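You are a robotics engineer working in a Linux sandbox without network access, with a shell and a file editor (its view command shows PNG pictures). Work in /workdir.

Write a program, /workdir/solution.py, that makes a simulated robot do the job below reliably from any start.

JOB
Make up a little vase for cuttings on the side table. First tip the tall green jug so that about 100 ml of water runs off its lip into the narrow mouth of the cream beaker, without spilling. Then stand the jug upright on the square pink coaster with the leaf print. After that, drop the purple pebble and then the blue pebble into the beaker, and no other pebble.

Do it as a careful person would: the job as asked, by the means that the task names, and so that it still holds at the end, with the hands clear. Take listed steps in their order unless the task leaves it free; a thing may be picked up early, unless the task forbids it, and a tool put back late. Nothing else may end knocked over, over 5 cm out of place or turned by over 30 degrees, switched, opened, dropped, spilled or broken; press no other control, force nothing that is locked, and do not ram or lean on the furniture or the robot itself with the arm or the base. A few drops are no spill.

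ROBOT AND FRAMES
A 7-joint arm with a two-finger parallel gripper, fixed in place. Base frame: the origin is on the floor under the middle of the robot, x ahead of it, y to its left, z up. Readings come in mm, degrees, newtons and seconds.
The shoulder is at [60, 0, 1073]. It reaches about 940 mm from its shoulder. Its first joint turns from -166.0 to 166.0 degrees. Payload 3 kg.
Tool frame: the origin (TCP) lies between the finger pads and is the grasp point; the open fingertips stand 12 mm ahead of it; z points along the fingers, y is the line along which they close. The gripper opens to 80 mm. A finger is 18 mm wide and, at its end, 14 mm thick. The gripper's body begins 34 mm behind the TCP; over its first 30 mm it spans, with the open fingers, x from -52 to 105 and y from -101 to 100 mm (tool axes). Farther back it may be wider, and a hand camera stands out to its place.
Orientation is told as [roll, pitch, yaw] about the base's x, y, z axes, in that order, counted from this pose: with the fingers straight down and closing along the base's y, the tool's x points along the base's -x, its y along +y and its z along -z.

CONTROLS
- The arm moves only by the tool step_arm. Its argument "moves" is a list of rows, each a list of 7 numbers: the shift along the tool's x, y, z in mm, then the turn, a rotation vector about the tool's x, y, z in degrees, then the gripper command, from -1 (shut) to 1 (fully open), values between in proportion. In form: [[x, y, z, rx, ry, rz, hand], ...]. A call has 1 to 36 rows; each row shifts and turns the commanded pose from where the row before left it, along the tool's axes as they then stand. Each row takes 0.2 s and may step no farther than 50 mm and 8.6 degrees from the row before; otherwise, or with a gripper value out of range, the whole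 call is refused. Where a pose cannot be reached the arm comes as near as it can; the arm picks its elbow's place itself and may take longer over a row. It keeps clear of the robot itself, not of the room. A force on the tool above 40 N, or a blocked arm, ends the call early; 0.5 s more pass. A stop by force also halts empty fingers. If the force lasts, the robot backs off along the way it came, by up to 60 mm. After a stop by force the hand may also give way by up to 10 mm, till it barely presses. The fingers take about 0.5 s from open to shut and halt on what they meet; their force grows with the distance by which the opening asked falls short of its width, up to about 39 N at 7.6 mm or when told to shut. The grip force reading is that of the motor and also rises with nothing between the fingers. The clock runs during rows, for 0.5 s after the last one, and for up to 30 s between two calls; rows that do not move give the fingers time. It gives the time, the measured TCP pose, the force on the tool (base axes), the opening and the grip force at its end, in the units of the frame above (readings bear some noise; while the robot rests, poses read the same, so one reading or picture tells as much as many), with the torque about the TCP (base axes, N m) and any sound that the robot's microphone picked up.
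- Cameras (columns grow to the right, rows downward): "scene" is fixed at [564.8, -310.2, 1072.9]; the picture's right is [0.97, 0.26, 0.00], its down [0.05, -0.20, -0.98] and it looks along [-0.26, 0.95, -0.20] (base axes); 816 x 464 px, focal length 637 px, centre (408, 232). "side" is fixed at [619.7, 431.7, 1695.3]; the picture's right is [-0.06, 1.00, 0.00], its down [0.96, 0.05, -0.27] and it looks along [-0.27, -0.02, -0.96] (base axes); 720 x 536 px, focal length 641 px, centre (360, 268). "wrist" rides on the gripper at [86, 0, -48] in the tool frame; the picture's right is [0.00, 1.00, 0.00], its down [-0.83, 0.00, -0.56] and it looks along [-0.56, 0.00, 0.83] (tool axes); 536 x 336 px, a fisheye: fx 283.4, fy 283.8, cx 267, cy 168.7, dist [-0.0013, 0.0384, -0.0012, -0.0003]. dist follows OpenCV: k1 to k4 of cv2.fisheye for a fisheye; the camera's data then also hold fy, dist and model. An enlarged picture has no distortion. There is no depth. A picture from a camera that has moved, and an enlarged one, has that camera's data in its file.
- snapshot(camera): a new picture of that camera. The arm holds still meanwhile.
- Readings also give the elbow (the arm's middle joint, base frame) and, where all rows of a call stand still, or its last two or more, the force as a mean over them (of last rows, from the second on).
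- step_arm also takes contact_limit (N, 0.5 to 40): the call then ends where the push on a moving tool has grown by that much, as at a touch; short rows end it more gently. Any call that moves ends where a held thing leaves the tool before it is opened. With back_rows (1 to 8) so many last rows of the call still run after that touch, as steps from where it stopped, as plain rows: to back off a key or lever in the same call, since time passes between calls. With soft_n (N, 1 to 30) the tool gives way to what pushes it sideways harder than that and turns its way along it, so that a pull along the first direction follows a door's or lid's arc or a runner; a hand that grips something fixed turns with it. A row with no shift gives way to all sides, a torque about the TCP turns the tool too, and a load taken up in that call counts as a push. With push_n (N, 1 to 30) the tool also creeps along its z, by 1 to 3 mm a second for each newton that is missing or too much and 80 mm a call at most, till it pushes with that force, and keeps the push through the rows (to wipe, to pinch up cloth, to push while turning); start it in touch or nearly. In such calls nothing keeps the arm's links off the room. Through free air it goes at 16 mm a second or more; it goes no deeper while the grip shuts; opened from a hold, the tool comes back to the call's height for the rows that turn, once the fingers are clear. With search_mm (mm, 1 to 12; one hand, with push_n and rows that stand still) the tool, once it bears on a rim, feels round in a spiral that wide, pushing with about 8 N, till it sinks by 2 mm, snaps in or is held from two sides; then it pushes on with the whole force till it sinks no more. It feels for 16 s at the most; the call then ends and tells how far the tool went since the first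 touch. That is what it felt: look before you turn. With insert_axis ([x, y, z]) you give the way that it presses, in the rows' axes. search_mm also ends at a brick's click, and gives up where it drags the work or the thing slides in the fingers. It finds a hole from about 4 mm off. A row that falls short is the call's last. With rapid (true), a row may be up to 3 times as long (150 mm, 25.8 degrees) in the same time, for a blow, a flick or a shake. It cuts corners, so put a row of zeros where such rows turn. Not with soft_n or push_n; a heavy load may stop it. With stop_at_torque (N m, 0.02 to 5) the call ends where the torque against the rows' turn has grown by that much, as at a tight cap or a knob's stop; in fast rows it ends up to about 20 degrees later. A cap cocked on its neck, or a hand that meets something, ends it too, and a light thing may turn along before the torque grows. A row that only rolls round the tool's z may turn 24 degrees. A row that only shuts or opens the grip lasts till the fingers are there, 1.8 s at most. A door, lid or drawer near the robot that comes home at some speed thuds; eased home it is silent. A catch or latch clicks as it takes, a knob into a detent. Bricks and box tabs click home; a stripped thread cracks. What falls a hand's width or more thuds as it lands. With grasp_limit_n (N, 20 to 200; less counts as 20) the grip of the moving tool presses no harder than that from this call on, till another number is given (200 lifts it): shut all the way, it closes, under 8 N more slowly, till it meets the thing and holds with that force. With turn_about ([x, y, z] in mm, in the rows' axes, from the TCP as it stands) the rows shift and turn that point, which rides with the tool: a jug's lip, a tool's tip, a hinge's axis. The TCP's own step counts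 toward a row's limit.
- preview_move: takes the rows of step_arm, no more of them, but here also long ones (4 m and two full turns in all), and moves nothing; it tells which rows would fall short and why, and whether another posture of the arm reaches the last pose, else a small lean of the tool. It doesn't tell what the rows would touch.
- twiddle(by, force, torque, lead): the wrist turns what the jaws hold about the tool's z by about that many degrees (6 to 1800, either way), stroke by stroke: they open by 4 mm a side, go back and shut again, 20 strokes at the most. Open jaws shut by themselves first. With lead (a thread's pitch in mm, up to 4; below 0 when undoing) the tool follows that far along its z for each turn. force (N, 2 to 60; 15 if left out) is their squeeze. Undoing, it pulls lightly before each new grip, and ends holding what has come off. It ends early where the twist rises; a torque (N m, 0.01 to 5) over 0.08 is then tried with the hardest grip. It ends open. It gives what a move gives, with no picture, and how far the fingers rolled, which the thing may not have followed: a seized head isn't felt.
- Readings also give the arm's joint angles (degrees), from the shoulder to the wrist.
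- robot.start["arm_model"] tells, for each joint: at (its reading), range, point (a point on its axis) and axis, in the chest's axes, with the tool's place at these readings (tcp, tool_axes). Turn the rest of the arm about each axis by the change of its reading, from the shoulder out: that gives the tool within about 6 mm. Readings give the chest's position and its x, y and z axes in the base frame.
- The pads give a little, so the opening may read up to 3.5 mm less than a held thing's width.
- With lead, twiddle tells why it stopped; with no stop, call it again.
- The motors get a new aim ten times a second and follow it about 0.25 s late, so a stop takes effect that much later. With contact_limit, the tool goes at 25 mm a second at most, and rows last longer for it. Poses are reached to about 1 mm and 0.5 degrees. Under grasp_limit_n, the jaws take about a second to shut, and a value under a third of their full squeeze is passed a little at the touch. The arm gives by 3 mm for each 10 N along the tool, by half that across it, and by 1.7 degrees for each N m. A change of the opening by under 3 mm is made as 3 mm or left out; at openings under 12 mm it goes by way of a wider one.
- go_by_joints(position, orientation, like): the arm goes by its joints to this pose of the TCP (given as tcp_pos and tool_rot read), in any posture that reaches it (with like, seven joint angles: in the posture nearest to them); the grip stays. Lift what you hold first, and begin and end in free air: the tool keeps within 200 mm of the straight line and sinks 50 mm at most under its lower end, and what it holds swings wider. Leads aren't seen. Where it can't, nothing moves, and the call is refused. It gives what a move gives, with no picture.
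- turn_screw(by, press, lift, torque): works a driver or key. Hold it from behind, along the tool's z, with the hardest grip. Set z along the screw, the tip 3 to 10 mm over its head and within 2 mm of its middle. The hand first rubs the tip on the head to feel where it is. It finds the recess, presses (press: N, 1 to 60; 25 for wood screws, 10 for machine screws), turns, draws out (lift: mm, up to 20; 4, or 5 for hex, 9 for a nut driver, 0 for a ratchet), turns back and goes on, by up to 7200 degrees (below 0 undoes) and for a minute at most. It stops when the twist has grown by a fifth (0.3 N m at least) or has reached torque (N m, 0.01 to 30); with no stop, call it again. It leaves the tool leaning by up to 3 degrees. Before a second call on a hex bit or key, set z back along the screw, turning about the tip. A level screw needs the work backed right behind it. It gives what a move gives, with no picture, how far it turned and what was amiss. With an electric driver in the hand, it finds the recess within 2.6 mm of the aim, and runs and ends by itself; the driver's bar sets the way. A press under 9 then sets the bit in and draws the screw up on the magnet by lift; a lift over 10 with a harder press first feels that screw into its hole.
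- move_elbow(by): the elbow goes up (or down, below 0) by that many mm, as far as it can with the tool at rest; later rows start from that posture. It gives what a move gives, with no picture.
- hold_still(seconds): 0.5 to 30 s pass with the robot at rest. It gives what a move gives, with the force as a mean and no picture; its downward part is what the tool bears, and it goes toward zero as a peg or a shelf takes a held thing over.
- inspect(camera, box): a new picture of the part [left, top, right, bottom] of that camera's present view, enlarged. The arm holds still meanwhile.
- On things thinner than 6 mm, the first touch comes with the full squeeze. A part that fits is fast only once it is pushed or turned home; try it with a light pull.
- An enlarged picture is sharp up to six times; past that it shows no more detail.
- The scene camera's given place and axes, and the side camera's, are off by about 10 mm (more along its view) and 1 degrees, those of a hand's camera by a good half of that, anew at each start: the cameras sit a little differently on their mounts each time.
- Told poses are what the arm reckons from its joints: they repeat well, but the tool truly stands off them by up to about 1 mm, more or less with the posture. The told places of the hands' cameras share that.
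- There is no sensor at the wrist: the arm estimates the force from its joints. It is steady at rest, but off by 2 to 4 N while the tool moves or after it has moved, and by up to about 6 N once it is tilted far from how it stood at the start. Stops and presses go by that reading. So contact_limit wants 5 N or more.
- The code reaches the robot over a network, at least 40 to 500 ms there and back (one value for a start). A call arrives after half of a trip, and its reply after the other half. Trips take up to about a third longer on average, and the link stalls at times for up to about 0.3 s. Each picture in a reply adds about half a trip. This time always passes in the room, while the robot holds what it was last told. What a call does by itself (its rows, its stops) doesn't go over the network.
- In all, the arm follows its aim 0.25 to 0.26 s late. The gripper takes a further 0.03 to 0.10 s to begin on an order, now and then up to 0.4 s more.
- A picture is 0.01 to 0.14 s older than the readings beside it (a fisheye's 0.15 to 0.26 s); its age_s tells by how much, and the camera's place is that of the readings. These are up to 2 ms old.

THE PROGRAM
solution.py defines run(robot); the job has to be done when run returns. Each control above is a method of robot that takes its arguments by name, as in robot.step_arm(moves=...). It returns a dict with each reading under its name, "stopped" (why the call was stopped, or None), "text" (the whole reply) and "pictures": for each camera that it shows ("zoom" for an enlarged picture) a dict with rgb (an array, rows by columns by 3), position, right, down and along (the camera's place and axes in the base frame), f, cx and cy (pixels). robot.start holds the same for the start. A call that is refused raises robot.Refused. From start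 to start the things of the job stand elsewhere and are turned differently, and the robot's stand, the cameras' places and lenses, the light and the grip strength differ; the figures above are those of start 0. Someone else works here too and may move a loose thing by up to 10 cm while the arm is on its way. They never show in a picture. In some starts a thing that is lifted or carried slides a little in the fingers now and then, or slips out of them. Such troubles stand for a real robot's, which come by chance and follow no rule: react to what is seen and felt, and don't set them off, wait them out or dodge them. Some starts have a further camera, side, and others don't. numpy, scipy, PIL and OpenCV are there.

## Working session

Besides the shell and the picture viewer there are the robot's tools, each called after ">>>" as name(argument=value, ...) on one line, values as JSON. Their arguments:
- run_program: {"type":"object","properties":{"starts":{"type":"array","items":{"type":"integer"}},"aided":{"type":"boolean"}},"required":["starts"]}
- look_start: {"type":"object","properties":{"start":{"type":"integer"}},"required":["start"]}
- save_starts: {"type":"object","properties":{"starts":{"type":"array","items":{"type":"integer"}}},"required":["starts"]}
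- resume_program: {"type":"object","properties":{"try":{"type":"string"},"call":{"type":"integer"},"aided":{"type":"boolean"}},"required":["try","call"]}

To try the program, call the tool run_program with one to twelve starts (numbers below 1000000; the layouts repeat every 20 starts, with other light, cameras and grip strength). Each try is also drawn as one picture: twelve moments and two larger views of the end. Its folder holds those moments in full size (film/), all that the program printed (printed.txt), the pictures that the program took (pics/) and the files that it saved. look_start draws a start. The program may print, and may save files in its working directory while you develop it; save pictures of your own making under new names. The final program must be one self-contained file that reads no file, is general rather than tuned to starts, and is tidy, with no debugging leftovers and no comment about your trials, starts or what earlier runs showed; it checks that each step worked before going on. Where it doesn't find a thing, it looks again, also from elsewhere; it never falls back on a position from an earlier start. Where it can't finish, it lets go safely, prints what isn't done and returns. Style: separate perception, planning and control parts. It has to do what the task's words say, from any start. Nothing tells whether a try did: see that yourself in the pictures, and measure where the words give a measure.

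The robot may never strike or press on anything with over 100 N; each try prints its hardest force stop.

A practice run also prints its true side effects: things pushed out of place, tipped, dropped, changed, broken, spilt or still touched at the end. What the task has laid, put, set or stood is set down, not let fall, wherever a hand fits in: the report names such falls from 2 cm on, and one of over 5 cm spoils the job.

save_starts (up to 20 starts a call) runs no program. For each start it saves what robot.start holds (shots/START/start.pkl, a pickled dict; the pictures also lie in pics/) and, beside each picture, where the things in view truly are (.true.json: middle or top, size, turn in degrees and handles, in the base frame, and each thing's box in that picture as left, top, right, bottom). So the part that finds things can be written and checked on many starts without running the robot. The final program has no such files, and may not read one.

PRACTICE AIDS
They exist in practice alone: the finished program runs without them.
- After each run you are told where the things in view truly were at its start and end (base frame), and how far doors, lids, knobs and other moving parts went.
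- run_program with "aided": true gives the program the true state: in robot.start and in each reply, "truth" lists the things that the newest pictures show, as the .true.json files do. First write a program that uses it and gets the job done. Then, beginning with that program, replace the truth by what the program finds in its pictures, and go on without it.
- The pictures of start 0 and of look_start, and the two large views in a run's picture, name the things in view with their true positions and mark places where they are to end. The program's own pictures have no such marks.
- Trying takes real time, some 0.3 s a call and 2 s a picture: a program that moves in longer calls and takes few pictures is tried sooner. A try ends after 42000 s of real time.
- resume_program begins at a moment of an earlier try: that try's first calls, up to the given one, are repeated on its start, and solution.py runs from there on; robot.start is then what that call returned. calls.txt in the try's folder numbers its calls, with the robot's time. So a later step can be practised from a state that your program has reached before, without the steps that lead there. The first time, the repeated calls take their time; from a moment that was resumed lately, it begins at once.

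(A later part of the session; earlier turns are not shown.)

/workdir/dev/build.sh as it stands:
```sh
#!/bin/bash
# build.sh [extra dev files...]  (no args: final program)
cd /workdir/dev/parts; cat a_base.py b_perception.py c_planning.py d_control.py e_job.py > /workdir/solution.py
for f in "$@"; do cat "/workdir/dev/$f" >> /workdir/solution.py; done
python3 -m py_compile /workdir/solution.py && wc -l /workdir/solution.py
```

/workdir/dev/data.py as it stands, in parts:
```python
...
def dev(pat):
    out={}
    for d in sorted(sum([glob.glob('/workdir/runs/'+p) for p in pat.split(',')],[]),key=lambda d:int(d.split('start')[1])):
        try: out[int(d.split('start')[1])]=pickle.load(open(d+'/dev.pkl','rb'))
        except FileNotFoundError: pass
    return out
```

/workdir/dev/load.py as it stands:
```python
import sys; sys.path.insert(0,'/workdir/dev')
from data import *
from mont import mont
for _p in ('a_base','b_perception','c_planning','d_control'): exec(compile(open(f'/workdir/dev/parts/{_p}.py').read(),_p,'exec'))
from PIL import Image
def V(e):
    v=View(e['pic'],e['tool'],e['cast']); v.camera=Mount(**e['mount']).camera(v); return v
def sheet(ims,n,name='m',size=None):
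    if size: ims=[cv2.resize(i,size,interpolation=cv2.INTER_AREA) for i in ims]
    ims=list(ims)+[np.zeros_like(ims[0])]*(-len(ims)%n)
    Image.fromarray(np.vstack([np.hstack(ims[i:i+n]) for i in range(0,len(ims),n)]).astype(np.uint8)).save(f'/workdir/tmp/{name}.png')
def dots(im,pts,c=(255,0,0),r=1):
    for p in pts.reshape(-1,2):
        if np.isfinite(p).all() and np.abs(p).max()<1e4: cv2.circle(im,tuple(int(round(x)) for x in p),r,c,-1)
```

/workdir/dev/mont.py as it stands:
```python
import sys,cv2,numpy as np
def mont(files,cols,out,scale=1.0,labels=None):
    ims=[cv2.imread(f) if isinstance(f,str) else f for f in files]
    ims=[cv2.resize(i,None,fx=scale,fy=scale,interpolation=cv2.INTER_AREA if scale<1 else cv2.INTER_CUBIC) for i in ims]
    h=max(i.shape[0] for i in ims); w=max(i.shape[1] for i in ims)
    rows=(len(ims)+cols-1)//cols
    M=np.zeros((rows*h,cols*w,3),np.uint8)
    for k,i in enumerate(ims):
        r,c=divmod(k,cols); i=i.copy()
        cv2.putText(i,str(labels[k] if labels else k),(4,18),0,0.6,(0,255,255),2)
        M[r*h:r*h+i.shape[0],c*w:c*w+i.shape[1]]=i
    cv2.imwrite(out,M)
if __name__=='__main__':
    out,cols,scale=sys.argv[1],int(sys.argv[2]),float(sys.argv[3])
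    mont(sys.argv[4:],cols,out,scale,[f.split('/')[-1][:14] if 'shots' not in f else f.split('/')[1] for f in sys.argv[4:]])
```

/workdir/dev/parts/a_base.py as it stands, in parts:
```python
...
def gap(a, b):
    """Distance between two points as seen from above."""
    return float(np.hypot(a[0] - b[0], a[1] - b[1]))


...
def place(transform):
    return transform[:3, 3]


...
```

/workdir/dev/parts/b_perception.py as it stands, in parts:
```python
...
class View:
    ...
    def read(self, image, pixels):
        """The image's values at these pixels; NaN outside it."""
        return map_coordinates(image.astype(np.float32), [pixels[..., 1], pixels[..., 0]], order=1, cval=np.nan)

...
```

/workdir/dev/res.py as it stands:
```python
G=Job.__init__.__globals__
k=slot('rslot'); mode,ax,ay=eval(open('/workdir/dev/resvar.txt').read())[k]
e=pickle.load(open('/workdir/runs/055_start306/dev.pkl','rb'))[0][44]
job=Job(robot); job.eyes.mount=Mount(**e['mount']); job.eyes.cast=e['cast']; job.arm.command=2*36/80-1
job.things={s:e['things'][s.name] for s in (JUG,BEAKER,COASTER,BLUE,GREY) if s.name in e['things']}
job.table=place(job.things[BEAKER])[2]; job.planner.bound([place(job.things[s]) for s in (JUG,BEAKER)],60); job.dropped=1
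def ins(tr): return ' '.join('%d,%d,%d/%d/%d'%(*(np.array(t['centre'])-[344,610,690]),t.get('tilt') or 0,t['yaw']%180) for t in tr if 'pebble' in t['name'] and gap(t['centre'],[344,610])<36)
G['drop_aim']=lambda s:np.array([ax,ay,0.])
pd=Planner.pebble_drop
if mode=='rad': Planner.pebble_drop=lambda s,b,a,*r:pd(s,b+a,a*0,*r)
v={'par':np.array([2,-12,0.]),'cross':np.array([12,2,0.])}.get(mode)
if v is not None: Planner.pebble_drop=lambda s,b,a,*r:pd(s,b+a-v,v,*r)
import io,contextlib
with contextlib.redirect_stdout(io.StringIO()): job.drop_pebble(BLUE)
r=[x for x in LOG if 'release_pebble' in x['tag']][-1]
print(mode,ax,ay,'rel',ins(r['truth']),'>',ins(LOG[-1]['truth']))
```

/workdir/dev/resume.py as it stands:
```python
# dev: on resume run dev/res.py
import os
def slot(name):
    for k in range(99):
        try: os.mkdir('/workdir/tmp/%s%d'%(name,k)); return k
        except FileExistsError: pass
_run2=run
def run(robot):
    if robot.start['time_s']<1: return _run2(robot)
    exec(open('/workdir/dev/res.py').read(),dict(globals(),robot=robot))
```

```bash
cd /workdir
python3 - <<'E'
exec(open('dev/load.py').read())
import re
for d in sorted(glob.glob('runs/05[45]_*')+glob.glob('runs/03[12]_*')):
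    try: LOG,N=pickle.load(open(d+'/dev.pkl','rb'))
    except Exception: continue
    rel=[i for i,e in enumerate(LOG) if 'release_pebble' in e['tag']]
    if not rel: continue
    out=[]
    for i in rel:
        if i+1 in rel: continue
        e=LOG[i]; b=place(e['things']['cream beaker']); lean=round(np.degrees(np.arcsin(e['tool'][2,0])))
        tr=None
        for x in LOG[i+1:i+3]:
            if x.get('truth'): tr=x['truth']
        s=''
        if tr:
            bt=[t for t in tr if 'beaker' in t['name']]; bc=np.array(bt[0]['centre'][:2]) if bt else b[:2]
            s=' '.join('r%d z%d t%d'%(gap(t['centre'],bc),t['centre'][2]-690,t['tilt']) for t in tr if 'pebble' in t['name'] and gap(t['centre'],bc)<30)
        out.append('L%d o%d aim%d [%s]'%(lean,e['opening'],gap(place(e['tool']),b),s))
    seen=re.findall(r'in 1 (\[.*?\)\])',open(d+'/printed.txt').read())
    print(d[5:8],d.split('start')[1],' | '.join(out),seen[:1])
E
```

```text
031 12 L0 o25 aim0 [r7 z13 t0] | L0 o25 aim0 [r9 z13 t0 r19 z21 t100] []
031 14 L0 o25 aim0 [r0 z13 t0] | L0 o25 aim0 [r0 z13 t0 r14 z28 t46] []
031 15 L0 o25 aim0 [r7 z13 t0] []
031 19 L0 o25 aim0 [r4 z13 t0] | L0 o25 aim0 [r13 z13 t0 r16 z16 t120] []
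031 2 L0 o25 aim0 [r18 z20 t111] | L0 o25 aim1 [r19 z20 t113 r7 z15 t146] []
031 5 L0 o25 aim0 [r13 z17 t65] | L0 o25 aim0 [r16 z16 t83 r12 z16 t107] []
031 6 L0 o26 aim0 [r5 z13 t0] | L0 o25 aim0 [r12 z13 t0 r16 z18 t131] []
032 1 L0 o25 aim0 [r10 z17 t65] | L0 o31 aim0 [r13 z16 t85 r13 z13 t0] []
032 15 L0 o25 aim0 [r10 z17 t65] | L0 o25 aim0 [r16 z16 t83 r11 z13 t0] []
032 24 L0 o29 aim0 [r9 z13 t0] | L0 o25 aim0 [r12 z13 t0 r15 z17 t82] []
032 29 L0 o26 aim0 [r4 z13 t0] | L0 o25 aim0 [r10 z13 t0 r16 z17 t82] []
032 32 L0 o25 aim0 [r12 z16 t83] | L0 o25 aim0 [r17 z17 t107 r11 z17 t108] []
054 40 L0 o25 aim0 [r18 z20 t121] | L0 o30 aim0 [r19 z21 t113 r10 z13 t0] []
054 43 L0 o26 aim0 [r2 z13 t168] | L-16 o25 aim4 [r13 z13 t178 r15 z20 t52] []
054 44 L0 o26 aim0 [r6 z13 t0] | L0 o25 aim6 [r6 z13 t0 r18 z29 t32] []
054 45 L-16 o28 aim0 [r15 z16 t122] | L0 o25 aim0 [r15 z16 t133 r14 z17 t140] []
054 47 L0 o25 aim0 [r17 z21 t94] | L0 o28 aim0 [r18 z19 t111 r12 z18 t41] []
054 48 L0 o25 aim0 [r13 z17 t65] | L0 o27 aim11 [r13 z17 t65 r14 z17 t83] []
054 49 L0 o25 aim0 [r3 z13 t0] | L0 o26 aim4 [r3 z13 t0 r16 z29 t34] []
054 51 L0 o25 aim0 [r0 z13 t0] | L0 o25 aim0 [r0 z13 t0 r17 z29 t27] []
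054 56 L0 o28 aim0 [] | L0 o28 aim1 [] | L0 o28 aim0 [r2 z13 t0] | L0 o28 aim2 [r2 z13 t0 r16 z27 t36] []
054 57 L0 o34 aim0 [r4 z14 t0] | L-16 o25 aim1 [r4 z13 t0 r17 z24 t46] []
054 58 L0 o26 aim0 [r6 z13 t0] | L0 o25 aim6 [r10 z13 t0 r15 z17 t68] []
055 301 L0 o25 aim0 [] | L0 o33 aim5 [] ['[([-5, -2], 1)]']
055 302 L-16 o25 aim1 [] | L-16 o25 aim11 [] ['[([-5, 10], 1)]']
055 306 L0 o25 aim0 [] | L-16 o25 aim12 [] ['[([2, -12], 1)]']
055 310 L0 o25 aim0 [] ['[([-4, 2], 0), ([10, -4], 0)]']
055 312 L16 o25 aim2 [] | L0 o25 aim7 [] ['[([-4, -6], 1)]']
055 313 L0 o26 aim1 [] | L32 o33 aim3 [] ['[([1, 5], 1)]']
055 314 L0 o25 aim0 [] | L16 o24 aim4 [] ['[([1, -6], 1)]']
055 315 L-16 o25 aim0 [] | L0 o25 aim4 [] ['[([4, -2], 1)]']
055 316 L0 o32 aim0 [] | L-16 o25 aim3 [] ['[([2, -2], 1)]']
055 323 L0 o26 aim0 [] | L-16 o25 aim1 [] ['[([17, -8], 0)]']
055 331 L0 o25 aim0 [] | L0 o25 aim6 [] ['[([5, 4], 1)]']
```

```bash
cd /workdir && echo "[('cross',0,3),('cross',0.5,4),('cross',1,5),('cross',0,6),('cross',1,2),('cross',0,7.5)]" > dev/resvar.txt; rm -rf tmp/rslot*; dev/build.sh parts/z_dev.py resume.py
```

```text
1683 /workdir/solution.py
```

>>> resume_program(try="055_start306", call=142, aided=true)

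```text
start 306: the program ran to its end; ended at 263 s after 23 calls; force stops 0; side effects: none; picture: runs/095_start306/film.png
truly, at the start (base frame, mm): enamel jug middle [526.0, 425.0, 805.0], turned -47.0 degrees; stoneware beaker middle [344.0, 610.0, 732.0], turned -142.0 degrees; printed coaster middle [594.0, 675.0, 692.0], turned -6.0 degrees; polished pebble middle [462.0, 540.0, 699.0], turned 3.0 degrees; polished pebble middle [384.0, 529.0, 699.0], turned 82.0 degrees
truly, at the end (base frame, mm): enamel jug middle [585.0, 650.0, 810.0], turned 155.0 degrees; stoneware beaker middle [344.0, 610.0, 732.0], turned -142.0 degrees; polished pebble middle [339.0, 629.0, 711.0], turned -71.0 degrees; polished pebble middle [469.0, 719.0, 699.0], turned -135.0 degrees
cross 0 3 rel -2,3,96/0/90 > -5,19,21/114/109
```

>>> resume_program(try="055_start306", call=142, aided=true)

```text
start 306: the program ran to its end; ended at 264 s after 23 calls; force stops 0; side effects: none; picture: runs/096_start306/film.png
truly, at the start (base frame, mm): enamel jug middle [526.0, 425.0, 805.0], turned -47.0 degrees; stoneware beaker middle [344.0, 610.0, 732.0], turned -142.0 degrees; printed coaster middle [594.0, 675.0, 692.0], turned -6.0 degrees; polished pebble middle [462.0, 540.0, 699.0], turned 3.0 degrees; polished pebble middle [384.0, 529.0, 699.0], turned 82.0 degrees
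truly, at the end (base frame, mm): enamel jug middle [585.0, 650.0, 810.0], turned 155.0 degrees; stoneware beaker middle [344.0, 610.0, 732.0], turned -142.0 degrees; polished pebble middle [341.0, 627.0, 710.0], turned -74.0 degrees; polished pebble middle [469.0, 719.0, 699.0], turned -135.0 degrees
cross 0.5 4 rel 0,2,96/1/100 > -3,17,20/123/106
```

>>> resume_program(try="055_start306", call=142, aided=true)

```text
start 306: the program ran to its end; ended at 264 s after 24 calls; force stops 0; side effects: spilled 6 ml or g; something was spilt; picture: runs/097_start306/film.png
truly, at the start (base frame, mm): enamel jug middle [526.0, 425.0, 805.0], turned -47.0 degrees; stoneware beaker middle [344.0, 610.0, 732.0], turned -142.0 degrees; printed coaster middle [594.0, 675.0, 692.0], turned -6.0 degrees; polished pebble middle [462.0, 540.0, 699.0], turned 3.0 degrees; polished pebble middle [384.0, 529.0, 699.0], turned 82.0 degrees
truly, at the end (base frame, mm): enamel jug middle [585.0, 650.0, 810.0], turned 155.0 degrees; stoneware beaker middle [344.0, 610.0, 732.0], turned -142.0 degrees; polished pebble middle [344.0, 622.0, 711.0], turned -155.0 degrees; polished pebble middle [469.0, 719.0, 699.0], turned -135.0 degrees
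cross 1 5 rel 1,2,96/0/101 > 0,12,21/94/25
```

>>> resume_program(try="055_start306", call=142, aided=true)

```text
start 306: the program ran to its end; ended at 264 s after 24 calls; force stops 0; side effects: none; picture: runs/098_start306/film.png
truly, at the start (base frame, mm): enamel jug middle [526.0, 425.0, 805.0], turned -47.0 degrees; stoneware beaker middle [344.0, 610.0, 732.0], turned -142.0 degrees; printed coaster middle [594.0, 675.0, 692.0], turned -6.0 degrees; polished pebble middle [462.0, 540.0, 699.0], turned 3.0 degrees; polished pebble middle [384.0, 529.0, 699.0], turned 82.0 degrees
truly, at the end (base frame, mm): enamel jug middle [585.0, 650.0, 810.0], turned 155.0 degrees; stoneware beaker middle [344.0, 610.0, 732.0], turned -142.0 degrees; polished pebble middle [344.0, 627.0, 709.0], turned -143.0 degrees; polished pebble middle [469.0, 719.0, 699.0], turned -135.0 degrees
cross 0 6 rel -1,5,97/0/91 > 0,17,19/130/37
```

>>> resume_program(try="055_start306", call=142, aided=true)

```text
start 306: the program ran to its end; ended at 263 s after 23 calls; force stops 0; side effects: spilled 9 ml or g; something was spilt; picture: runs/099_start306/film.png
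truly, at the start (base frame, mm): enamel jug middle [526.0, 425.0, 805.0], turned -47.0 degrees; stoneware beaker middle [344.0, 610.0, 732.0], turned -142.0 degrees; printed coaster middle [594.0, 675.0, 692.0], turned -6.0 degrees; polished pebble middle [462.0, 540.0, 699.0], turned 3.0 degrees; polished pebble middle [384.0, 529.0, 699.0], turned 82.0 degrees
truly, at the end (base frame, mm): enamel jug middle [585.0, 650.0, 810.0], turned 155.0 degrees; stoneware beaker middle [344.0, 610.0, 732.0], turned -142.0 degrees; polished pebble middle [343.0, 624.0, 711.0], turned -163.0 degrees; polished pebble middle [469.0, 719.0, 699.0], turned -135.0 degrees
cross 1 2 rel 0,1,96/0/91 > -1,14,21/90/17
```

```bash
cd /workdir && cat dev/build.sh && wc -l dev/parts/*.py && cat dev/parts/e_job.py
```

```text
#!/bin/bash
# build.sh [extra dev files...]  (no args: final program)
cd /workdir/dev/parts; cat a_base.py b_perception.py c_planning.py d_control.py e_job.py > /workdir/solution.py
for f in "$@"; do cat "/workdir/dev/$f" >> /workdir/solution.py; done
python3 -m py_compile /workdir/solution.py && wc -l /workdir/solution.py
  136 dev/parts/a_base.py
  478 dev/parts/b_perception.py
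  381 dev/parts/c_planning.py
  115 dev/parts/d_control.py
  518 dev/parts/e_job.py
   45 dev/parts/z_dev.py
 1673 total
# ---------------------------------------------------------------------------------------------
# The job
# ---------------------------------------------------------------------------------------------

FIRST_PORTION_ML, ENOUGH_ML, TOO_MUCH_ML, FULL_JUG_ML = 72.0, 90.0, 120.0, 380.0
TRAVEL_HEIGHT = 290.0


class Job:
    def __init__(self, robot):
        self.arm, self.planner = Arm(robot), Planner(robot.start)
        self.eyes = Eyes(self.arm)
        self.things, self.sightings = {}, []
        self.table = self.flow = None
        self.held = None  # the jug's pose in the tool's frame while it is held
        self.pinch = self.pinch_opening = None  # where on the jug the fingers closed, and how far
        self.regrips_left = 3
        self.dropped, self.sunk = 0, []  # how many pebbles have gone into the beaker, and those seen there
        self.sideways = False  # whether the arm is in its posture for the handle

    # Getting about and looking

    def posts(self, *left_out):
        """The obstacles on the table."""
        return [post for shape, thing in self.things.items() if shape not in left_out
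                for post in posts_round(shape, thing)]

    def raised(self, tool, extra=0.0):
        return shifted(tool, UP * max(0.0, self.table + TRAVEL_HEIGHT + extra - place(tool)[2]))

    def travel(self, tool, sideways=False):
        """Brings the empty hand to a pose by way of the free air above the things, changing posture if need be."""
        arm, end = self.arm, self.raised(tool)
        if not (sideways or self.sideways):
            with suppress(FellShort):
                arm.move(self.raised(arm.tool), *self.planner.route(arm.tool, end), tool)
                return
        self.change_posture(end, sideways)
        arm.move(end, tool)

    def change_posture(self, tool, sideways):
        """Swings the arm by its joints, high above the things, into its posture for a pose."""
        for extra, reach in ((90, 560), (130, 500), (70, 530), (160, 450)):
            spot = np.r_[self.planner.within_reach(place(tool), reach)[:2], self.table]
            end = self.raised(tool if sideways else hand_down(spot, yaw_of(tool)), extra)
            with suppress(FellShort):
                self.arm.move(self.raised(self.arm.tool, extra))
            with suppress(FellShort):
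                self.arm.swing(end, self.planner.posture(end, sideways)[0])
                self.sideways = sideways
                return
        raise FellShort("the arm found no way into another posture")

    def look_down(self, spot, height, twist=None, **options):
        if twist is None:
            twist = 0.0 if self.sideways else self.planner.twist(self.arm.tool)
        self.travel(self.planner.viewpoint(np.r_[spot[:2], self.table], height, twist, **options))
        return self.eyes.look()

    def middle(self):
        return np.mean([place(thing) for thing in self.things.values()], axis=0)

    def find(self, shape, height=380.0, rises=(0.0,)):
        """Looks for a thing where it was last seen, then over the whole table from several sides."""
        near = np.r_[(place(self.things[shape]) if shape in self.things else self.middle())[:2], self.table]
        for spot, eye, twist, reach in ((near, height, None, 150), (near, 470, 110, 250), (self.middle(), 520, 0, 360),
                                        (self.middle(), 520, -120, 360)):
            view = self.look_down(spot, eye, twist)
            thing = locate(view, shape, np.r_[spot[:2], self.table], reach, rises)
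            if thing is not None:
                self.things[shape] = thing
                if gap(place(thing), spot) < 50 and eye == height or shape is not JUG:
                    return view
                view = self.look_down(place(thing), height)
                thing = locate(view, shape, place(thing), 40, rises)
                if thing is not None:
                    self.things[shape] = thing
                    return view
        raise Trouble(f"the {shape.name} is not to be seen")

    def update(self, view, shapes, reach=130):
        """Notes where these things are now, as far as the view shows them."""
        for shape in shapes:
            near, within = (place(self.things[shape]), reach) if shape in self.things else (self.middle(), 320)
            thing = locate(view, shape, np.r_[near[:2], self.table], within)
            if thing is not None:
                self.things[shape] = thing

    # Survey

    def anchor(self):
        """Roughly where the jug stands, from the scene camera or else from a look round."""
        for picture in (View(self.arm.readings["pictures"]["scene"]), None):
            spot = spot_jug(picture or self.eyes.scene())
            if spot is not None and gap(spot, self.planner.shoulder) < 1000:
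                return spot
        first = self.planner.outward(place(self.arm.tool))
        for turn in range(0, -161, -32):
            at = self.planner.shoulder + heading(first + turn) * 380 + UP * 150
            self.arm.move(*self.planner.route(self.arm.tool, hand_down(at, first + turn + 180)))
            spot = spot_jug(self.eyes.look())
            if spot is not None:
                return spot
        raise Trouble("the green jug is not to be seen")

    def sight(self, view):
        """Adds what a view shows of the jug, the beaker and the coaster to the sightings."""
        for shape in (JUG, BEAKER, COASTER):
            if shape in self.things:
                thing = locate(view, shape, place(self.things[shape]), 40, (-24, -12, 0, 12, 24))
            else:
                thing = locate(view, shape, place(self.things[JUG]), 380)
            if thing is not None:
                self.things.setdefault(shape, thing)
                self.sightings.append((view, shape, thing, shape))

    def recalibrate(self):
        """Fits the camera's mount to all sightings; gives the poses by key and whether the sightings agree."""
        self.eyes.mount, things, shares = calibrate(self.sightings)
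        self.table = place(things[JUG])[2]
        for thing in self.things.values():
            thing[2, 3] = self.table
        return things, np.mean(shares) > 0.7 and np.min(shares) > 0.3

    def survey(self):
        """Finds the things and the table's height, calibrates the hand's camera and gauges the jug's water."""
        spot = self.anchor()
        self.table = spot[2]
        self.planner.bound([spot], 200)
        self.arm.move(self.raised(self.arm.tool, 190))
        self.things[JUG] = standing(spot, 0)
        for _ in range(3):
            view = self.find(JUG, 540, range(-90, 91, 10))
            self.things = {JUG: refine(view, JUG, self.things[JUG], rise=20.0)[0]}
            self.table, self.sightings = place(self.things[JUG])[2], []
            self.eyes.cast = self.eyes.cast + colour_cast(view, place(self.things[JUG]))
            self.sight(view)
            if COASTER in self.things:
                self.planner.bound([place(self.things[COASTER])], 60)
            overviews = []
            for twist, slant in ((-120, 0), (-45, 220), (25, 0), (110, 0)):
                overviews.append(self.look_down(self.middle(), 460, twist, slant=slant))
                self.sight(overviews[-1])
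            self.sight(self.look_down(place(self.things[JUG]), 390))
            things, agreed = self.recalibrate()
            if agreed and len(things) == 3:
                break
        else:
            raise Trouble("the jug, the beaker and the coaster are not all to be seen")
        self.things = things
        self.planner.bound([place(thing) for thing in things.values()], 60)
        for view in overviews:
            view.camera = self.eyes.mount.camera(view)
            self.update(view, [shape for shape in PEBBLES if shape not in self.things])
        self.flow = Flow(self.gauge_jug())

    def gauge_jug(self):
        """The ml in the jug; a high guess, which makes the first portions small, if they cannot be seen."""
        jug, twist = self.things[JUG], self.planner.twist(self.arm.tool)
        for turn in (twist, twist - 80, twist - 160):
            view = self.look_down(place(jug), 390, turn, slant=90, backs=(0,))
            far_wall = place(jug) + unit((place(jug) - place(view.camera)) * [1, 1, 0]) * 50 + UP * 15
            ml = jug_fill(self.eyes.zoom(view, far_wall, 55), jug)
            if ml is not None:
                return ml
        return FULL_JUG_ML

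    # The jug

    def jug_in_place(self, sightings=None):
        """Checks in a new picture that the standing jug is where it was, less strictly along the line of sight."""
        view, jug = self.eyes.look(), self.things[JUG]
        seen, share = refine(view, JUG, jug, rise=2.0, reaches=(10, 6, 3, 3))
        shift, sight = place(seen) - place(jug), unit(place(jug) + UP * JUG_HEIGHT * 0.7 - place(view.camera))
        if share < 0.4 or np.linalg.norm(shift - 0.55 * sight * (shift @ sight)) > 8:
            raise Trouble("the jug is not where it was")
        if sightings is not None:
            sightings.append((view, seen))

    def turn_jug(self, turn):
        """Spreads the fingers in the jug's mouth and turns it where it stands."""
        arm, foot = self.arm, place(self.things[JUG])
        first = self.planner.outward(foot) + EASY_YAW - turn / 2
        arm.set_opening(MOUTH_OPENING)
        try:
            self.travel(hand_down(foot + UP * (JUG_HEIGHT + 50), first))
            self.jug_in_place()
            arm.move(hand_down(foot + UP * (JUG_HEIGHT + 18), first), speed=80)
            self.jug_in_place()
            arm.move(hand_down(foot + UP * (JUG_HEIGHT - 8), first), speed=60)
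            arm.grip(FULL_OPENING, 5)
            if not 58 < arm.opening < 76:
                raise Trouble("the fingers missed the jug's mouth")
            arm.move(*(hand_down(place(arm.tool), first + turn * part) for part in (0.5, 1.0)), turn_rate=35)
        finally:
            arm.grip(MOUTH_OPENING)
            arm.move(self.raised(arm.tool), speed=120)

    def grip_handle(self, view):
        """Closes in on the handle step by step, and pinches it; `view` shows the jug from above."""
        arm, seen = self.arm, [(view, self.things[JUG])]
        grip = self.things[JUG] @ handle_grip()
        arm.set_opening(HANDLE_OPENING)
        self.travel(shifted(backed(grip, 75), UP * 15), sideways=True)
        self.jug_in_place(seen)
        for back in (48, 24):
            arm.move(backed(grip, back), speed=70)
            self.jug_in_place(seen)
        if abs(place(self.things[JUG])[2] - self.table) < 2.5:
            key = len(self.sightings)
            self.sightings += [(view, JUG, jug, key) for view, jug in seen]
            self.things[JUG] = self.recalibrate()[0][key]
        arm.move(self.things[JUG] @ handle_grip(), speed=50, exact=True)
        self.jug_in_place()
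        self.held = inverse(arm.tool) @ self.things[JUG]
        arm.grip(0, 6)
        self.check_hold()
        self.pinch, self.pinch_opening = place(inverse(self.held)), arm.opening

    def check_hold(self):
        """Checks that the jug is in the hand and notes how it sits there; gives the view."""
        view = self.eyes.look()
        held, share = held_jug(view, self.held)
        if not 8 < self.arm.opening < 19 or share < 0.4:
            raise Trouble("the jug is not safely in the hand")
        self.held = held
        return view

    def slide(self):
        """How far the fingers have slid, since they closed, along the handle's arm and off it toward their tips."""
        shift = place(inverse(self.held)) - self.pinch
        return shift @ HANDLE_ARM, shift @ LEFT

    def hold_is_poor(self):
        """Whether the handle has slid so far, or prises the fingers so far apart, that it should be taken anew."""
        along, off = self.slide()
        sound = along < 5.0 and -5.0 < off < 2.2 and self.arm.opening < self.pinch_opening + 1.8
        return self.regrips_left > 0 and not sound

    def carry(self, *jugs, speed=60.0, turn_rate=13.0, pivot=TOE):
        """Brings the held jug gently through these poses."""
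        for jug in jugs:
            self.arm.move(jug @ inverse(self.held), speed=speed, turn_rate=turn_rate,
                          pivot=apply(self.held, pivot), ramp=3)

    def let_go(self):
        self.arm.grip(HANDLE_OPENING)
        self.held, tool = None, self.arm.tool
        self.arm.move(backed(tool, 30), shifted(backed(tool, 75), UP * 15), speed=80)

    def take_jug(self, rises=(0.0,)):
        """Turns the jug's handle within reach if need be, takes it and lifts the jug."""
        last = None
        for _ in range(6):
            view = self.find(JUG, 400, rises)
            self.update(view, (BEAKER,))
            turn = self.planner.jug_turn(self.things[JUG], self.things[BEAKER], self.posts(JUG))
            try:
                if turn:
                    self.turn_jug(turn)
                    continue
                self.grip_handle(view)
                on_toe, *lifted = map(self.planner.clear_of_wall, lift_off(self.things[JUG]))
                self.carry(on_toe)
                self.check_hold()
            except Trouble as trouble:
                last = trouble
                if self.held is not None and self.arm.opening > 8:
                    self.carry(self.things[JUG])
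                if self.sideways:
                    self.let_go()
                continue
            self.carry(*lifted)
            self.check_hold()
            return
        raise Trouble(f"the jug could not be taken: {last}")

    def carry_tilt(self):
        return min(74.0, self.flow.onset() - 7)

    def peek(self, shape, ahead, aside, toward=None):
        """Looks past the carried jug for a thing, from farther off if it is not there; gives the view."""
        spot, tilt = place(self.things[shape]), self.carry_tilt()
        if toward is None:
            toward = self.planner.peek_bearing(spot, self.held, ahead, aside, tilt)
        for forward, right in ((0, 0), (-70, 90), (-70, -40), (-150, 60), (0, 160)):
            jug = self.planner.clear_of_wall(peeking(spot, toward, ahead + forward, aside + right, tilt))
            if self.planner.room(jug @ inverse(self.held), self.table, [], jug=jug) < -5:
                continue
            self.carry(jug)
            view = self.check_hold()
            thing = locate(view, shape, spot, 150)
            if thing is not None:
                self.things[shape] = thing
                return view
        raise Trouble(f"the {shape.name} is not to be seen")

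    def gauge_beaker(self):
        """Looks into the beaker past the jug; gives the ml in it and the bearing for pouring."""
        for _ in range(4):
            before = self.things[BEAKER]
            toward = self.planner.pour_bearing(before, self.held)
            view = self.peek(BEAKER, 45, 120, toward)
            beaker = self.things[BEAKER]
            if gap(place(beaker), place(before)) < 15:
                ml = beaker_fill(self.eyes.zoom(view, place(beaker) + UP * 70, 62), beaker)
                if ml is not None:
                    return ml, toward
        raise Trouble("the water in the beaker is not to be seen")

    def pour_portion(self, wanted, toward):
        """Tips the jug once over the beaker; gives the tilts that it went through, or None if the hold is poor."""
        beaker, first = self.things[BEAKER], self.flow.onset() - 2.5
        roll = np.clip(2.5 + 1.5 * self.slide()[1], -2, 7)
        ready = pouring(beaker, toward, self.carry_tilt(), roll)
        above = shifted(ready, UP * 60)
        self.carry(above, pivot=LIP)
        self.check_hold()
        if self.hold_is_poor():
            return None
        try:
            for jug, speed, turn_rate in ((ready, 60, 13), (pouring(beaker, toward, first, roll), 30, 7)):
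                self.carry(jug, speed=speed, turn_rate=turn_rate, pivot=LIP)
                self.check_hold()
                if self.hold_is_poor():
                    return None
            tilts = self.flow.portion(first, wanted)
            self.arm.follow([pouring(beaker, toward, tilt, roll) @ inverse(self.held) for tilt in tilts])
            self.check_hold()
            return np.r_[first, tilts] + tilt_of(self.arm.tool @ self.held) - tilts[-1]
        finally:
            self.carry(above, pivot=LIP)

    def regrip(self):
        """Stands the jug where it came from and takes its handle anew."""
        self.regrips_left -= 1
        self.put_jug(place(self.things[JUG]))
        self.take_jug()

    def pour(self):
        """Pours in portions, and measures the beaker's water after each."""
        ml, toward = self.gauge_beaker()
        for _ in range(9):
            if ml >= ENOUGH_ML:
                break
            wanted = (FIRST_PORTION_ML if ml < 10 else TARGET_ML) - ml
            tilts = None if self.hold_is_poor() else self.pour_portion(wanted, toward)
            if tilts is None:
                self.regrip()
            before, (ml, toward) = ml, self.gauge_beaker()
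            if tilts is not None:
                self.flow.learn(tilts, ml - before)
        if ml < ENOUGH_ML:
            raise Trouble(f"only {ml:.0f} ml have run into the beaker")
        print(f"The beaker holds about {ml:.0f} ml" + (", which is more than was asked." if ml > TOO_MUCH_ML else "."))

    def put_jug(self, spot):
        """Stands the carried jug on a spot and lets go of it."""
        wanted_later = [place(self.things[shape]) for shape in (PURPLE, BLUE, BEAKER) if shape in self.things]
        handle, _ = self.planner.best_handle(spot, self.posts(JUG), range(150, 245, 15), 190, wanted_later)
        poses = [self.planner.clear_of_wall(jug) for jug in set_down(spot, handle)]
        self.carry(poses[0])
        self.check_hold()
        self.carry(*poses[1:3])
        self.check_hold()
        self.carry(*poses[3:], speed=30, turn_rate=8)
        self.things[JUG] = standing(spot, handle)
        self.let_go()

    def stand_jug(self):
        """Stands the jug on the coaster, and checks that it is upright and covers it."""
        for _ in range(3):
            if self.held is None:
                self.take_jug(rises=(0.0, COASTER_HEIGHT))
            self.peek(COASTER, -60, 200)
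            coaster = place(self.things[COASTER])
            self.planner.bound([place(self.things[shape]) for shape in (JUG, BEAKER, COASTER)], 60)
            self.put_jug(coaster + UP * COASTER_HEIGHT)
            view = self.look_down(coaster, 520, 110, backs=(170, 230, 290))
            jug, share = refine(view, JUG, self.things[JUG], reaches=(10, 6, 3))
            uncovered = np.nansum(view.at(COASTER.mask(view), level_grid(coaster, 180)) > 0.9) * MAP_STEP ** 2
            if share > 0.5 and gap(place(jug), coaster) < 15 and uncovered < 800:
                self.things[JUG] = jug
                return
            self.update(view, (COASTER,))
        raise Trouble("the jug does not stand on the coaster")

    # The pebbles

    def take_pebble(self, shape):
        """Picks a pebble up; gives the tool's pose at which it took it."""
        arm = self.arm
        arm.set_opening(PEBBLE_OPENING)
        view = self.find(shape)
        self.update(view, [other for other in self.things if other not in (shape, JUG, COASTER)])
        pebble = self.things[shape]
        grip = self.planner.pebble_grip(pebble, self.posts(shape))
        self.travel(backed(grip, 90))
        try:
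            shift = self.pebble_in_place(shape, self.eyes.look()) - place(pebble)
            self.things[shape], grip = shifted(pebble, shift), shifted(grip, shift)
            arm.move(backed(grip, 30), speed=90)
            self.pebble_in_place(shape, self.eyes.look())
            arm.move(grip, speed=25, exact=True, contact_limit=15)
            arm.grip(0, 5)
        finally:
            arm.move(backed(grip, 45), speed=90)
        self.check_pebble(shape)
        return grip

    def pebble_in_place(self, shape, view):
        """Checks that a pebble lies where it was; gives its place."""
        seen, share = refine(view, shape, self.things[shape], reaches=(10, 6, 4))
        if share < 0.4 or gap(place(seen), place(self.things[shape])) > 7:
            raise Trouble(f"the {shape.name} is not where it was")
        return place(seen)

    def check_pebble(self, shape):
        if not 15 < self.arm.opening < 40:
            raise Trouble(f"the {shape.name} is not in the hand")

    def release_pebble(self, shape, grip):
        """Carries the pebble over the beaker's mouth and lets it fall."""
        arm, posts = self.arm, self.posts(shape, BEAKER)
        for _ in range(4):
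            beaker = self.things[BEAKER]
            drop = self.planner.pebble_drop(place(beaker), drop_aim(self.sunk), grip, self.things[shape], posts)
            arm.move(*self.planner.crossing(arm.tool, shifted(drop, UP * 38), self.table, posts), speed=120)
            self.update(self.eyes.look(), (BEAKER,))
            if gap(place(self.things[BEAKER]), place(beaker)) > 12:
                continue
            arm.move(shifted(drop, place(self.things[BEAKER]) - place(beaker)), speed=60, exact=True)
            _, score = search(self.eyes.look(), BEAKER, place(self.things[BEAKER]), 2)
            self.check_pebble(shape)
            if score > 0.3:
                arm.grip(arm.opening + 10)
                return
        raise Trouble("the hand is not over the beaker")

    def put_pebble_back(self, shape):
        """Lays a pebble that is still in the hand where it came from."""
        arm, posts = self.arm, self.posts(shape)
        arm.rest(0.5)
        if arm.command < -0.9 and arm.opening > 15:
            grip = self.planner.pebble_grip(self.things[shape], posts)
            with suppress(Trouble):
                arm.move(*self.planner.crossing(arm.tool, backed(grip, 45), self.table, posts), speed=90)
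                arm.move(backed(grip, 3), contact_limit=10)
            arm.grip(PEBBLE_OPENING)
            arm.move(backed(arm.tool, 45))

    def pebble_went_in(self, shape, released):
        """Whether a pebble shows in the beaker, or at least was released over it and lies nowhere round it."""
        beaker = place(self.things[BEAKER])
        for twist in (None, -100, 100):
            view = self.look_down(beaker, 420, twist)
            self.sunk = sunk_pebbles(self.eyes.zoom(view, beaker + UP * 70, 50), self.things[BEAKER])
            shows = len(self.sunk) > self.dropped
            stray = None if shows and released else locate(view, shape, beaker, 300)
            if stray is not None and gap(place(stray), beaker) > BEAKER_RADIUS:
                self.things[shape] = stray
                return False
            if shows:
                return True
        return released

    def drop_pebble(self, shape):
        """Drops a pebble into the beaker; takes it anew if it was moved, slipped or fell beside it."""
        last = "it fell beside the beaker"
        for _ in range(8):
            grip, released = None, False
            try:
                grip = self.take_pebble(shape)
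                self.release_pebble(shape, grip)
                released = True
            except Trouble as trouble:
                last = trouble
                self.put_pebble_back(shape)
            if grip is not None and self.pebble_went_in(shape, released):
                del self.things[shape]
                self.dropped += 1
                return
        raise Trouble(last)

    def withdraw(self):
        """Sets the jug down if it is still held, and takes the hand clear of the things."""
        if self.held is not None:
            try:
                self.check_hold()
                self.put_jug(place(self.things[JUG]))
            except Trouble:
                height = place(self.arm.tool)[2] - self.table
                with suppress(Trouble):
                    self.arm.move(shifted(self.arm.tool, UP * (120 - height)), contact_limit=8)
                self.let_go()
        if self.table is not None:
            self.arm.move(self.raised(self.arm.tool))


def run(robot):
    job = Job(robot)
    steps = [("find the things", job.survey),
             ("take the jug", job.take_jug),
             ("pour about 100 ml into the beaker", job.pour),
             ("stand the jug on the coaster", job.stand_jug),
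             ("drop the purple pebble into the beaker", lambda: job.drop_pebble(PURPLE)),
             ("drop the blue pebble into the beaker", lambda: job.drop_pebble(BLUE))]
    try:
        while steps:
            steps[0][1]()
            steps.pop(0)
        print("The job is done.")
    except (Trouble, ValueError) as trouble:
        print(f"Stopped: {trouble}. Not done: {'; '.join(name for name, _ in steps)}.")
    try:
        job.withdraw()
    except Trouble as trouble:
        print(f"The hand could not withdraw: {trouble}.")
```

```bash
cd /workdir && cat dev/parts/d_control.py && cat dev/parts/z_dev.py
```

```text
# ---------------------------------------------------------------------------------------------
# Control
# ---------------------------------------------------------------------------------------------

MAX_ROWS, FULL_OPENING = 36, 80.0


class Arm:
    """Moves the tool through poses and keeps the latest readings."""

    def __init__(self, robot):
        self.robot = robot
        self.readings = robot.start
        self.command = 1.0

    @property
    def tool(self):
        axes = Rotation.from_euler("xyz", self.readings["tool_rot"], degrees=True).as_matrix() @ TOOL_DOWN
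        return pose(axes, np.array(self.readings["tcp_pos"], dtype=float))

    @property
    def opening(self):
        return self.readings["opening"]

    def call(self, control, **arguments):
        try:
            return getattr(self.robot, control)(**arguments)
        except self.robot.Refused as refusal:
            raise FellShort(f"the robot refused a call: {refusal}") from refusal

    def drive(self, control, **arguments):
        self.readings = self.call(control, **arguments)
        if self.readings["stopped"]:
            raise Trouble(self.readings["stopped"])

    def row(self, start, end):
        step = inverse(start) @ end
        return [float(v) for v in (*place(step), *spin_vector(step[:3, :3]), self.command)]

    def leg(self, start, end, speed, turn_rate, pivot, ramp):
        """The poses, one to a row, that carry the tool's point `pivot` in a straight line.

        With a `ramp`, it gathers and loses speed over that many rows and fits into one call.
        """
        turn = np.linalg.norm(spin_vector(start[:3, :3].T @ end[:3, :3]))
        length = np.linalg.norm(apply(end, pivot) - apply(start, pivot))
        swing = np.radians(turn) * np.linalg.norm(pivot)
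        seconds = max(length / speed, turn / turn_rate, (length + swing) / 240)
        count = max(1, int(np.ceil(seconds / ROW_SECONDS - 1e-6)))
        rows = np.arange(min(count + ramp, MAX_ROWS) if ramp else count)
        paces = 0.5 + np.minimum(np.minimum(rows, rows[::-1]), ramp)
        return [between(start, end, part, pivot) for part in np.cumsum(paces) / paces.sum()]

    def follow(self, poses, **options):
        """Runs through poses, one to a row."""
        poses = [self.tool, *poses]
        rows = [self.row(start, end) for start, end in zip(poses, poses[1:])]
        for first in range(0, len(rows), MAX_ROWS):
            self.drive("step_arm", moves=rows[first:first + MAX_ROWS], **options)

    def move(self, *targets, speed=200.0, turn_rate=40.0, pivot=np.zeros(3), ramp=0, exact=False, **options):
        """Goes through the targets and checks that it arrived; with `exact` it trims what is left."""
        poses = [self.tool]
        for target in targets:
            poses += self.leg(poses[-1], target, speed, turn_rate, pivot, ramp)
        self.follow(poses[1:], **options)
        if self.miss(targets[-1]) > (1.2 if exact else 5.0):
            self.follow(self.leg(self.tool, targets[-1], speed / 2, turn_rate / 2, pivot, ramp), **options)
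        if self.miss(targets[-1]) > 10.0:
            raise FellShort("the arm fell short of its aim")

    def miss(self, target):
        step = inverse(self.tool) @ target
        return max(np.linalg.norm(place(step)), 2 * np.linalg.norm(spin_vector(step[:3, :3])))

    def swing(self, target, joints):
        """Goes by the joints, for large turns of the hand in free air."""
        angles = Rotation.from_matrix(target[:3, :3] @ TOOL_DOWN.T).as_euler("xyz", degrees=True)
        self.drive("go_by_joints", position=place(target).tolist(), orientation=angles.tolist(), like=joints.tolist())

    def set_opening(self, opening):
        """Sets the opening that the fingers take during the next move."""
        self.command = 2 * opening / FULL_OPENING - 1

    def grip(self, opening, rows=4, **options):
        self.set_opening(opening)
        self.follow([self.tool] * rows, **options)

    def rest(self, seconds):
        self.drive("hold_still", seconds=seconds)


class Eyes:
    """Takes pictures, and corrects those of the hand's camera by what is known of its mount and colours."""

    def __init__(self, arm):
        self.arm = arm
        self.mount, self.cast = Mount(), np.zeros(2)

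    def corrected(self, picture):
        view = View(picture, self.arm.tool, self.cast)
        view.camera = self.mount.camera(view)
        return view

    def look(self):
        self.arm.rest(0.5)
        return self.corrected(self.arm.call("snapshot", camera="wrist")["pictures"]["wrist"])

    def zoom(self, view, point, radius):
        return self.corrected(self.arm.call("inspect", camera="wrist", box=view.box(point, radius))["pictures"]["zoom"])

    def scene(self):
        return View(self.arm.call("snapshot", camera="scene")["pictures"]["scene"])




# ---- DEV HOOKS (not in the final program)
import pickle, sys, time, traceback
LOG=[]; NOTES=[]
def _who():
    f=sys._getframe(2); names=[]
    while f is not None:
        if f.f_code.co_name not in ('call','look','zoom','scene','look_down','<lambda>','run','_run','w','<genexpr>','<listcomp>') and 'solution' in f.f_code.co_filename+str(f.f_globals.get('__name__')) or f.f_globals is globals() and f.f_code.co_name not in ('call','look','zoom','scene','look_down','<lambda>','run','_run','w'): names.append(f.f_code.co_name)
        f=f.f_back
    return '/'.join(names[::-1])
_call=Arm.call
def _logged(self,control,**a):
    r=_call(self,control,**a)
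    if control in ('snapshot','inspect'):
        LOG.append(dict(tag=_who()+('/zoom' if control=='inspect' else ''),pic=list(r['pictures'].values())[0],cam=a['camera'],truth=r.get('truth'),tool=self.tool,t=self.readings['time_s'],
                        opening=self.opening,force=self.readings['gripper_force'],q=self.readings['joint angles'],held=JOB.held,mount=vars(JOB.eyes.mount),cast=JOB.eyes.cast,things={k.name:v.copy() for k,v in JOB.things.items()}))
    elif r['stopped']: print('STOP',_who(),r['time_s'],r['stopped'][:90])
    return r
Arm.call=_logged
_tinit=Trouble.__init__
def _t(self,*a): _tinit(self,*a); print('trouble@',_who(),round(JOB.arm.readings['time_s']),str(a[0])[:70])
Trouble.__init__=_t
_jinit=Job.__init__
def _j(self,robot):
    global JOB; JOB=self; _jinit(self,robot)
Job.__init__=_j
def note(**k): NOTES.append(dict(k,t=JOB.arm.readings['time_s'],n=len(LOG)))
def wrapm(cls,name,after):
    f=getattr(cls,name)
    def w(self,*a,**k):
        r=f(self,*a,**k); after(self,r,*a); return r
    setattr(cls,name,w)
wrapm(Job,'gauge_jug',lambda s,r:(note(kind='fill',ml=r),print('fill',round(r),len(s.things),end='; ')))
wrapm(Job,'gauge_beaker',lambda s,r:(note(kind='level',ml=r[0]),print('lvl',round(r[0]),end='; ')))
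wrapm(Job,'pour_portion',lambda s,r,w,t:r is not None and (note(kind='portion',tilts=r,wanted=w,ml=s.flow.ml),print('pour',round(s.flow.ml),round(w),round(r[0],1),round(r.max(),1),end='; ')))
_rg=Job.regrip
def _regrip(s): print('REGRIP',np.round(place(inverse(s.held))-s.pinch,1),end='; '); _rg(s)
Job.regrip=_regrip
wrapm(Job,'pebble_went_in',lambda s,r,*a:print('in',int(r),[(np.round(o[:2]).astype(int).tolist(),int(f)) for o,f in s.sunk],end='; '))
_run=run
def run(robot):
    try: _run(robot)
    except Exception: print(traceback.format_exc()[-900:])
    finally: pickle.dump((LOG,NOTES),open('dev.pkl','wb')); print('t',JOB.arm.readings['time_s'],'F',max(e['force'] for e in LOG))
```

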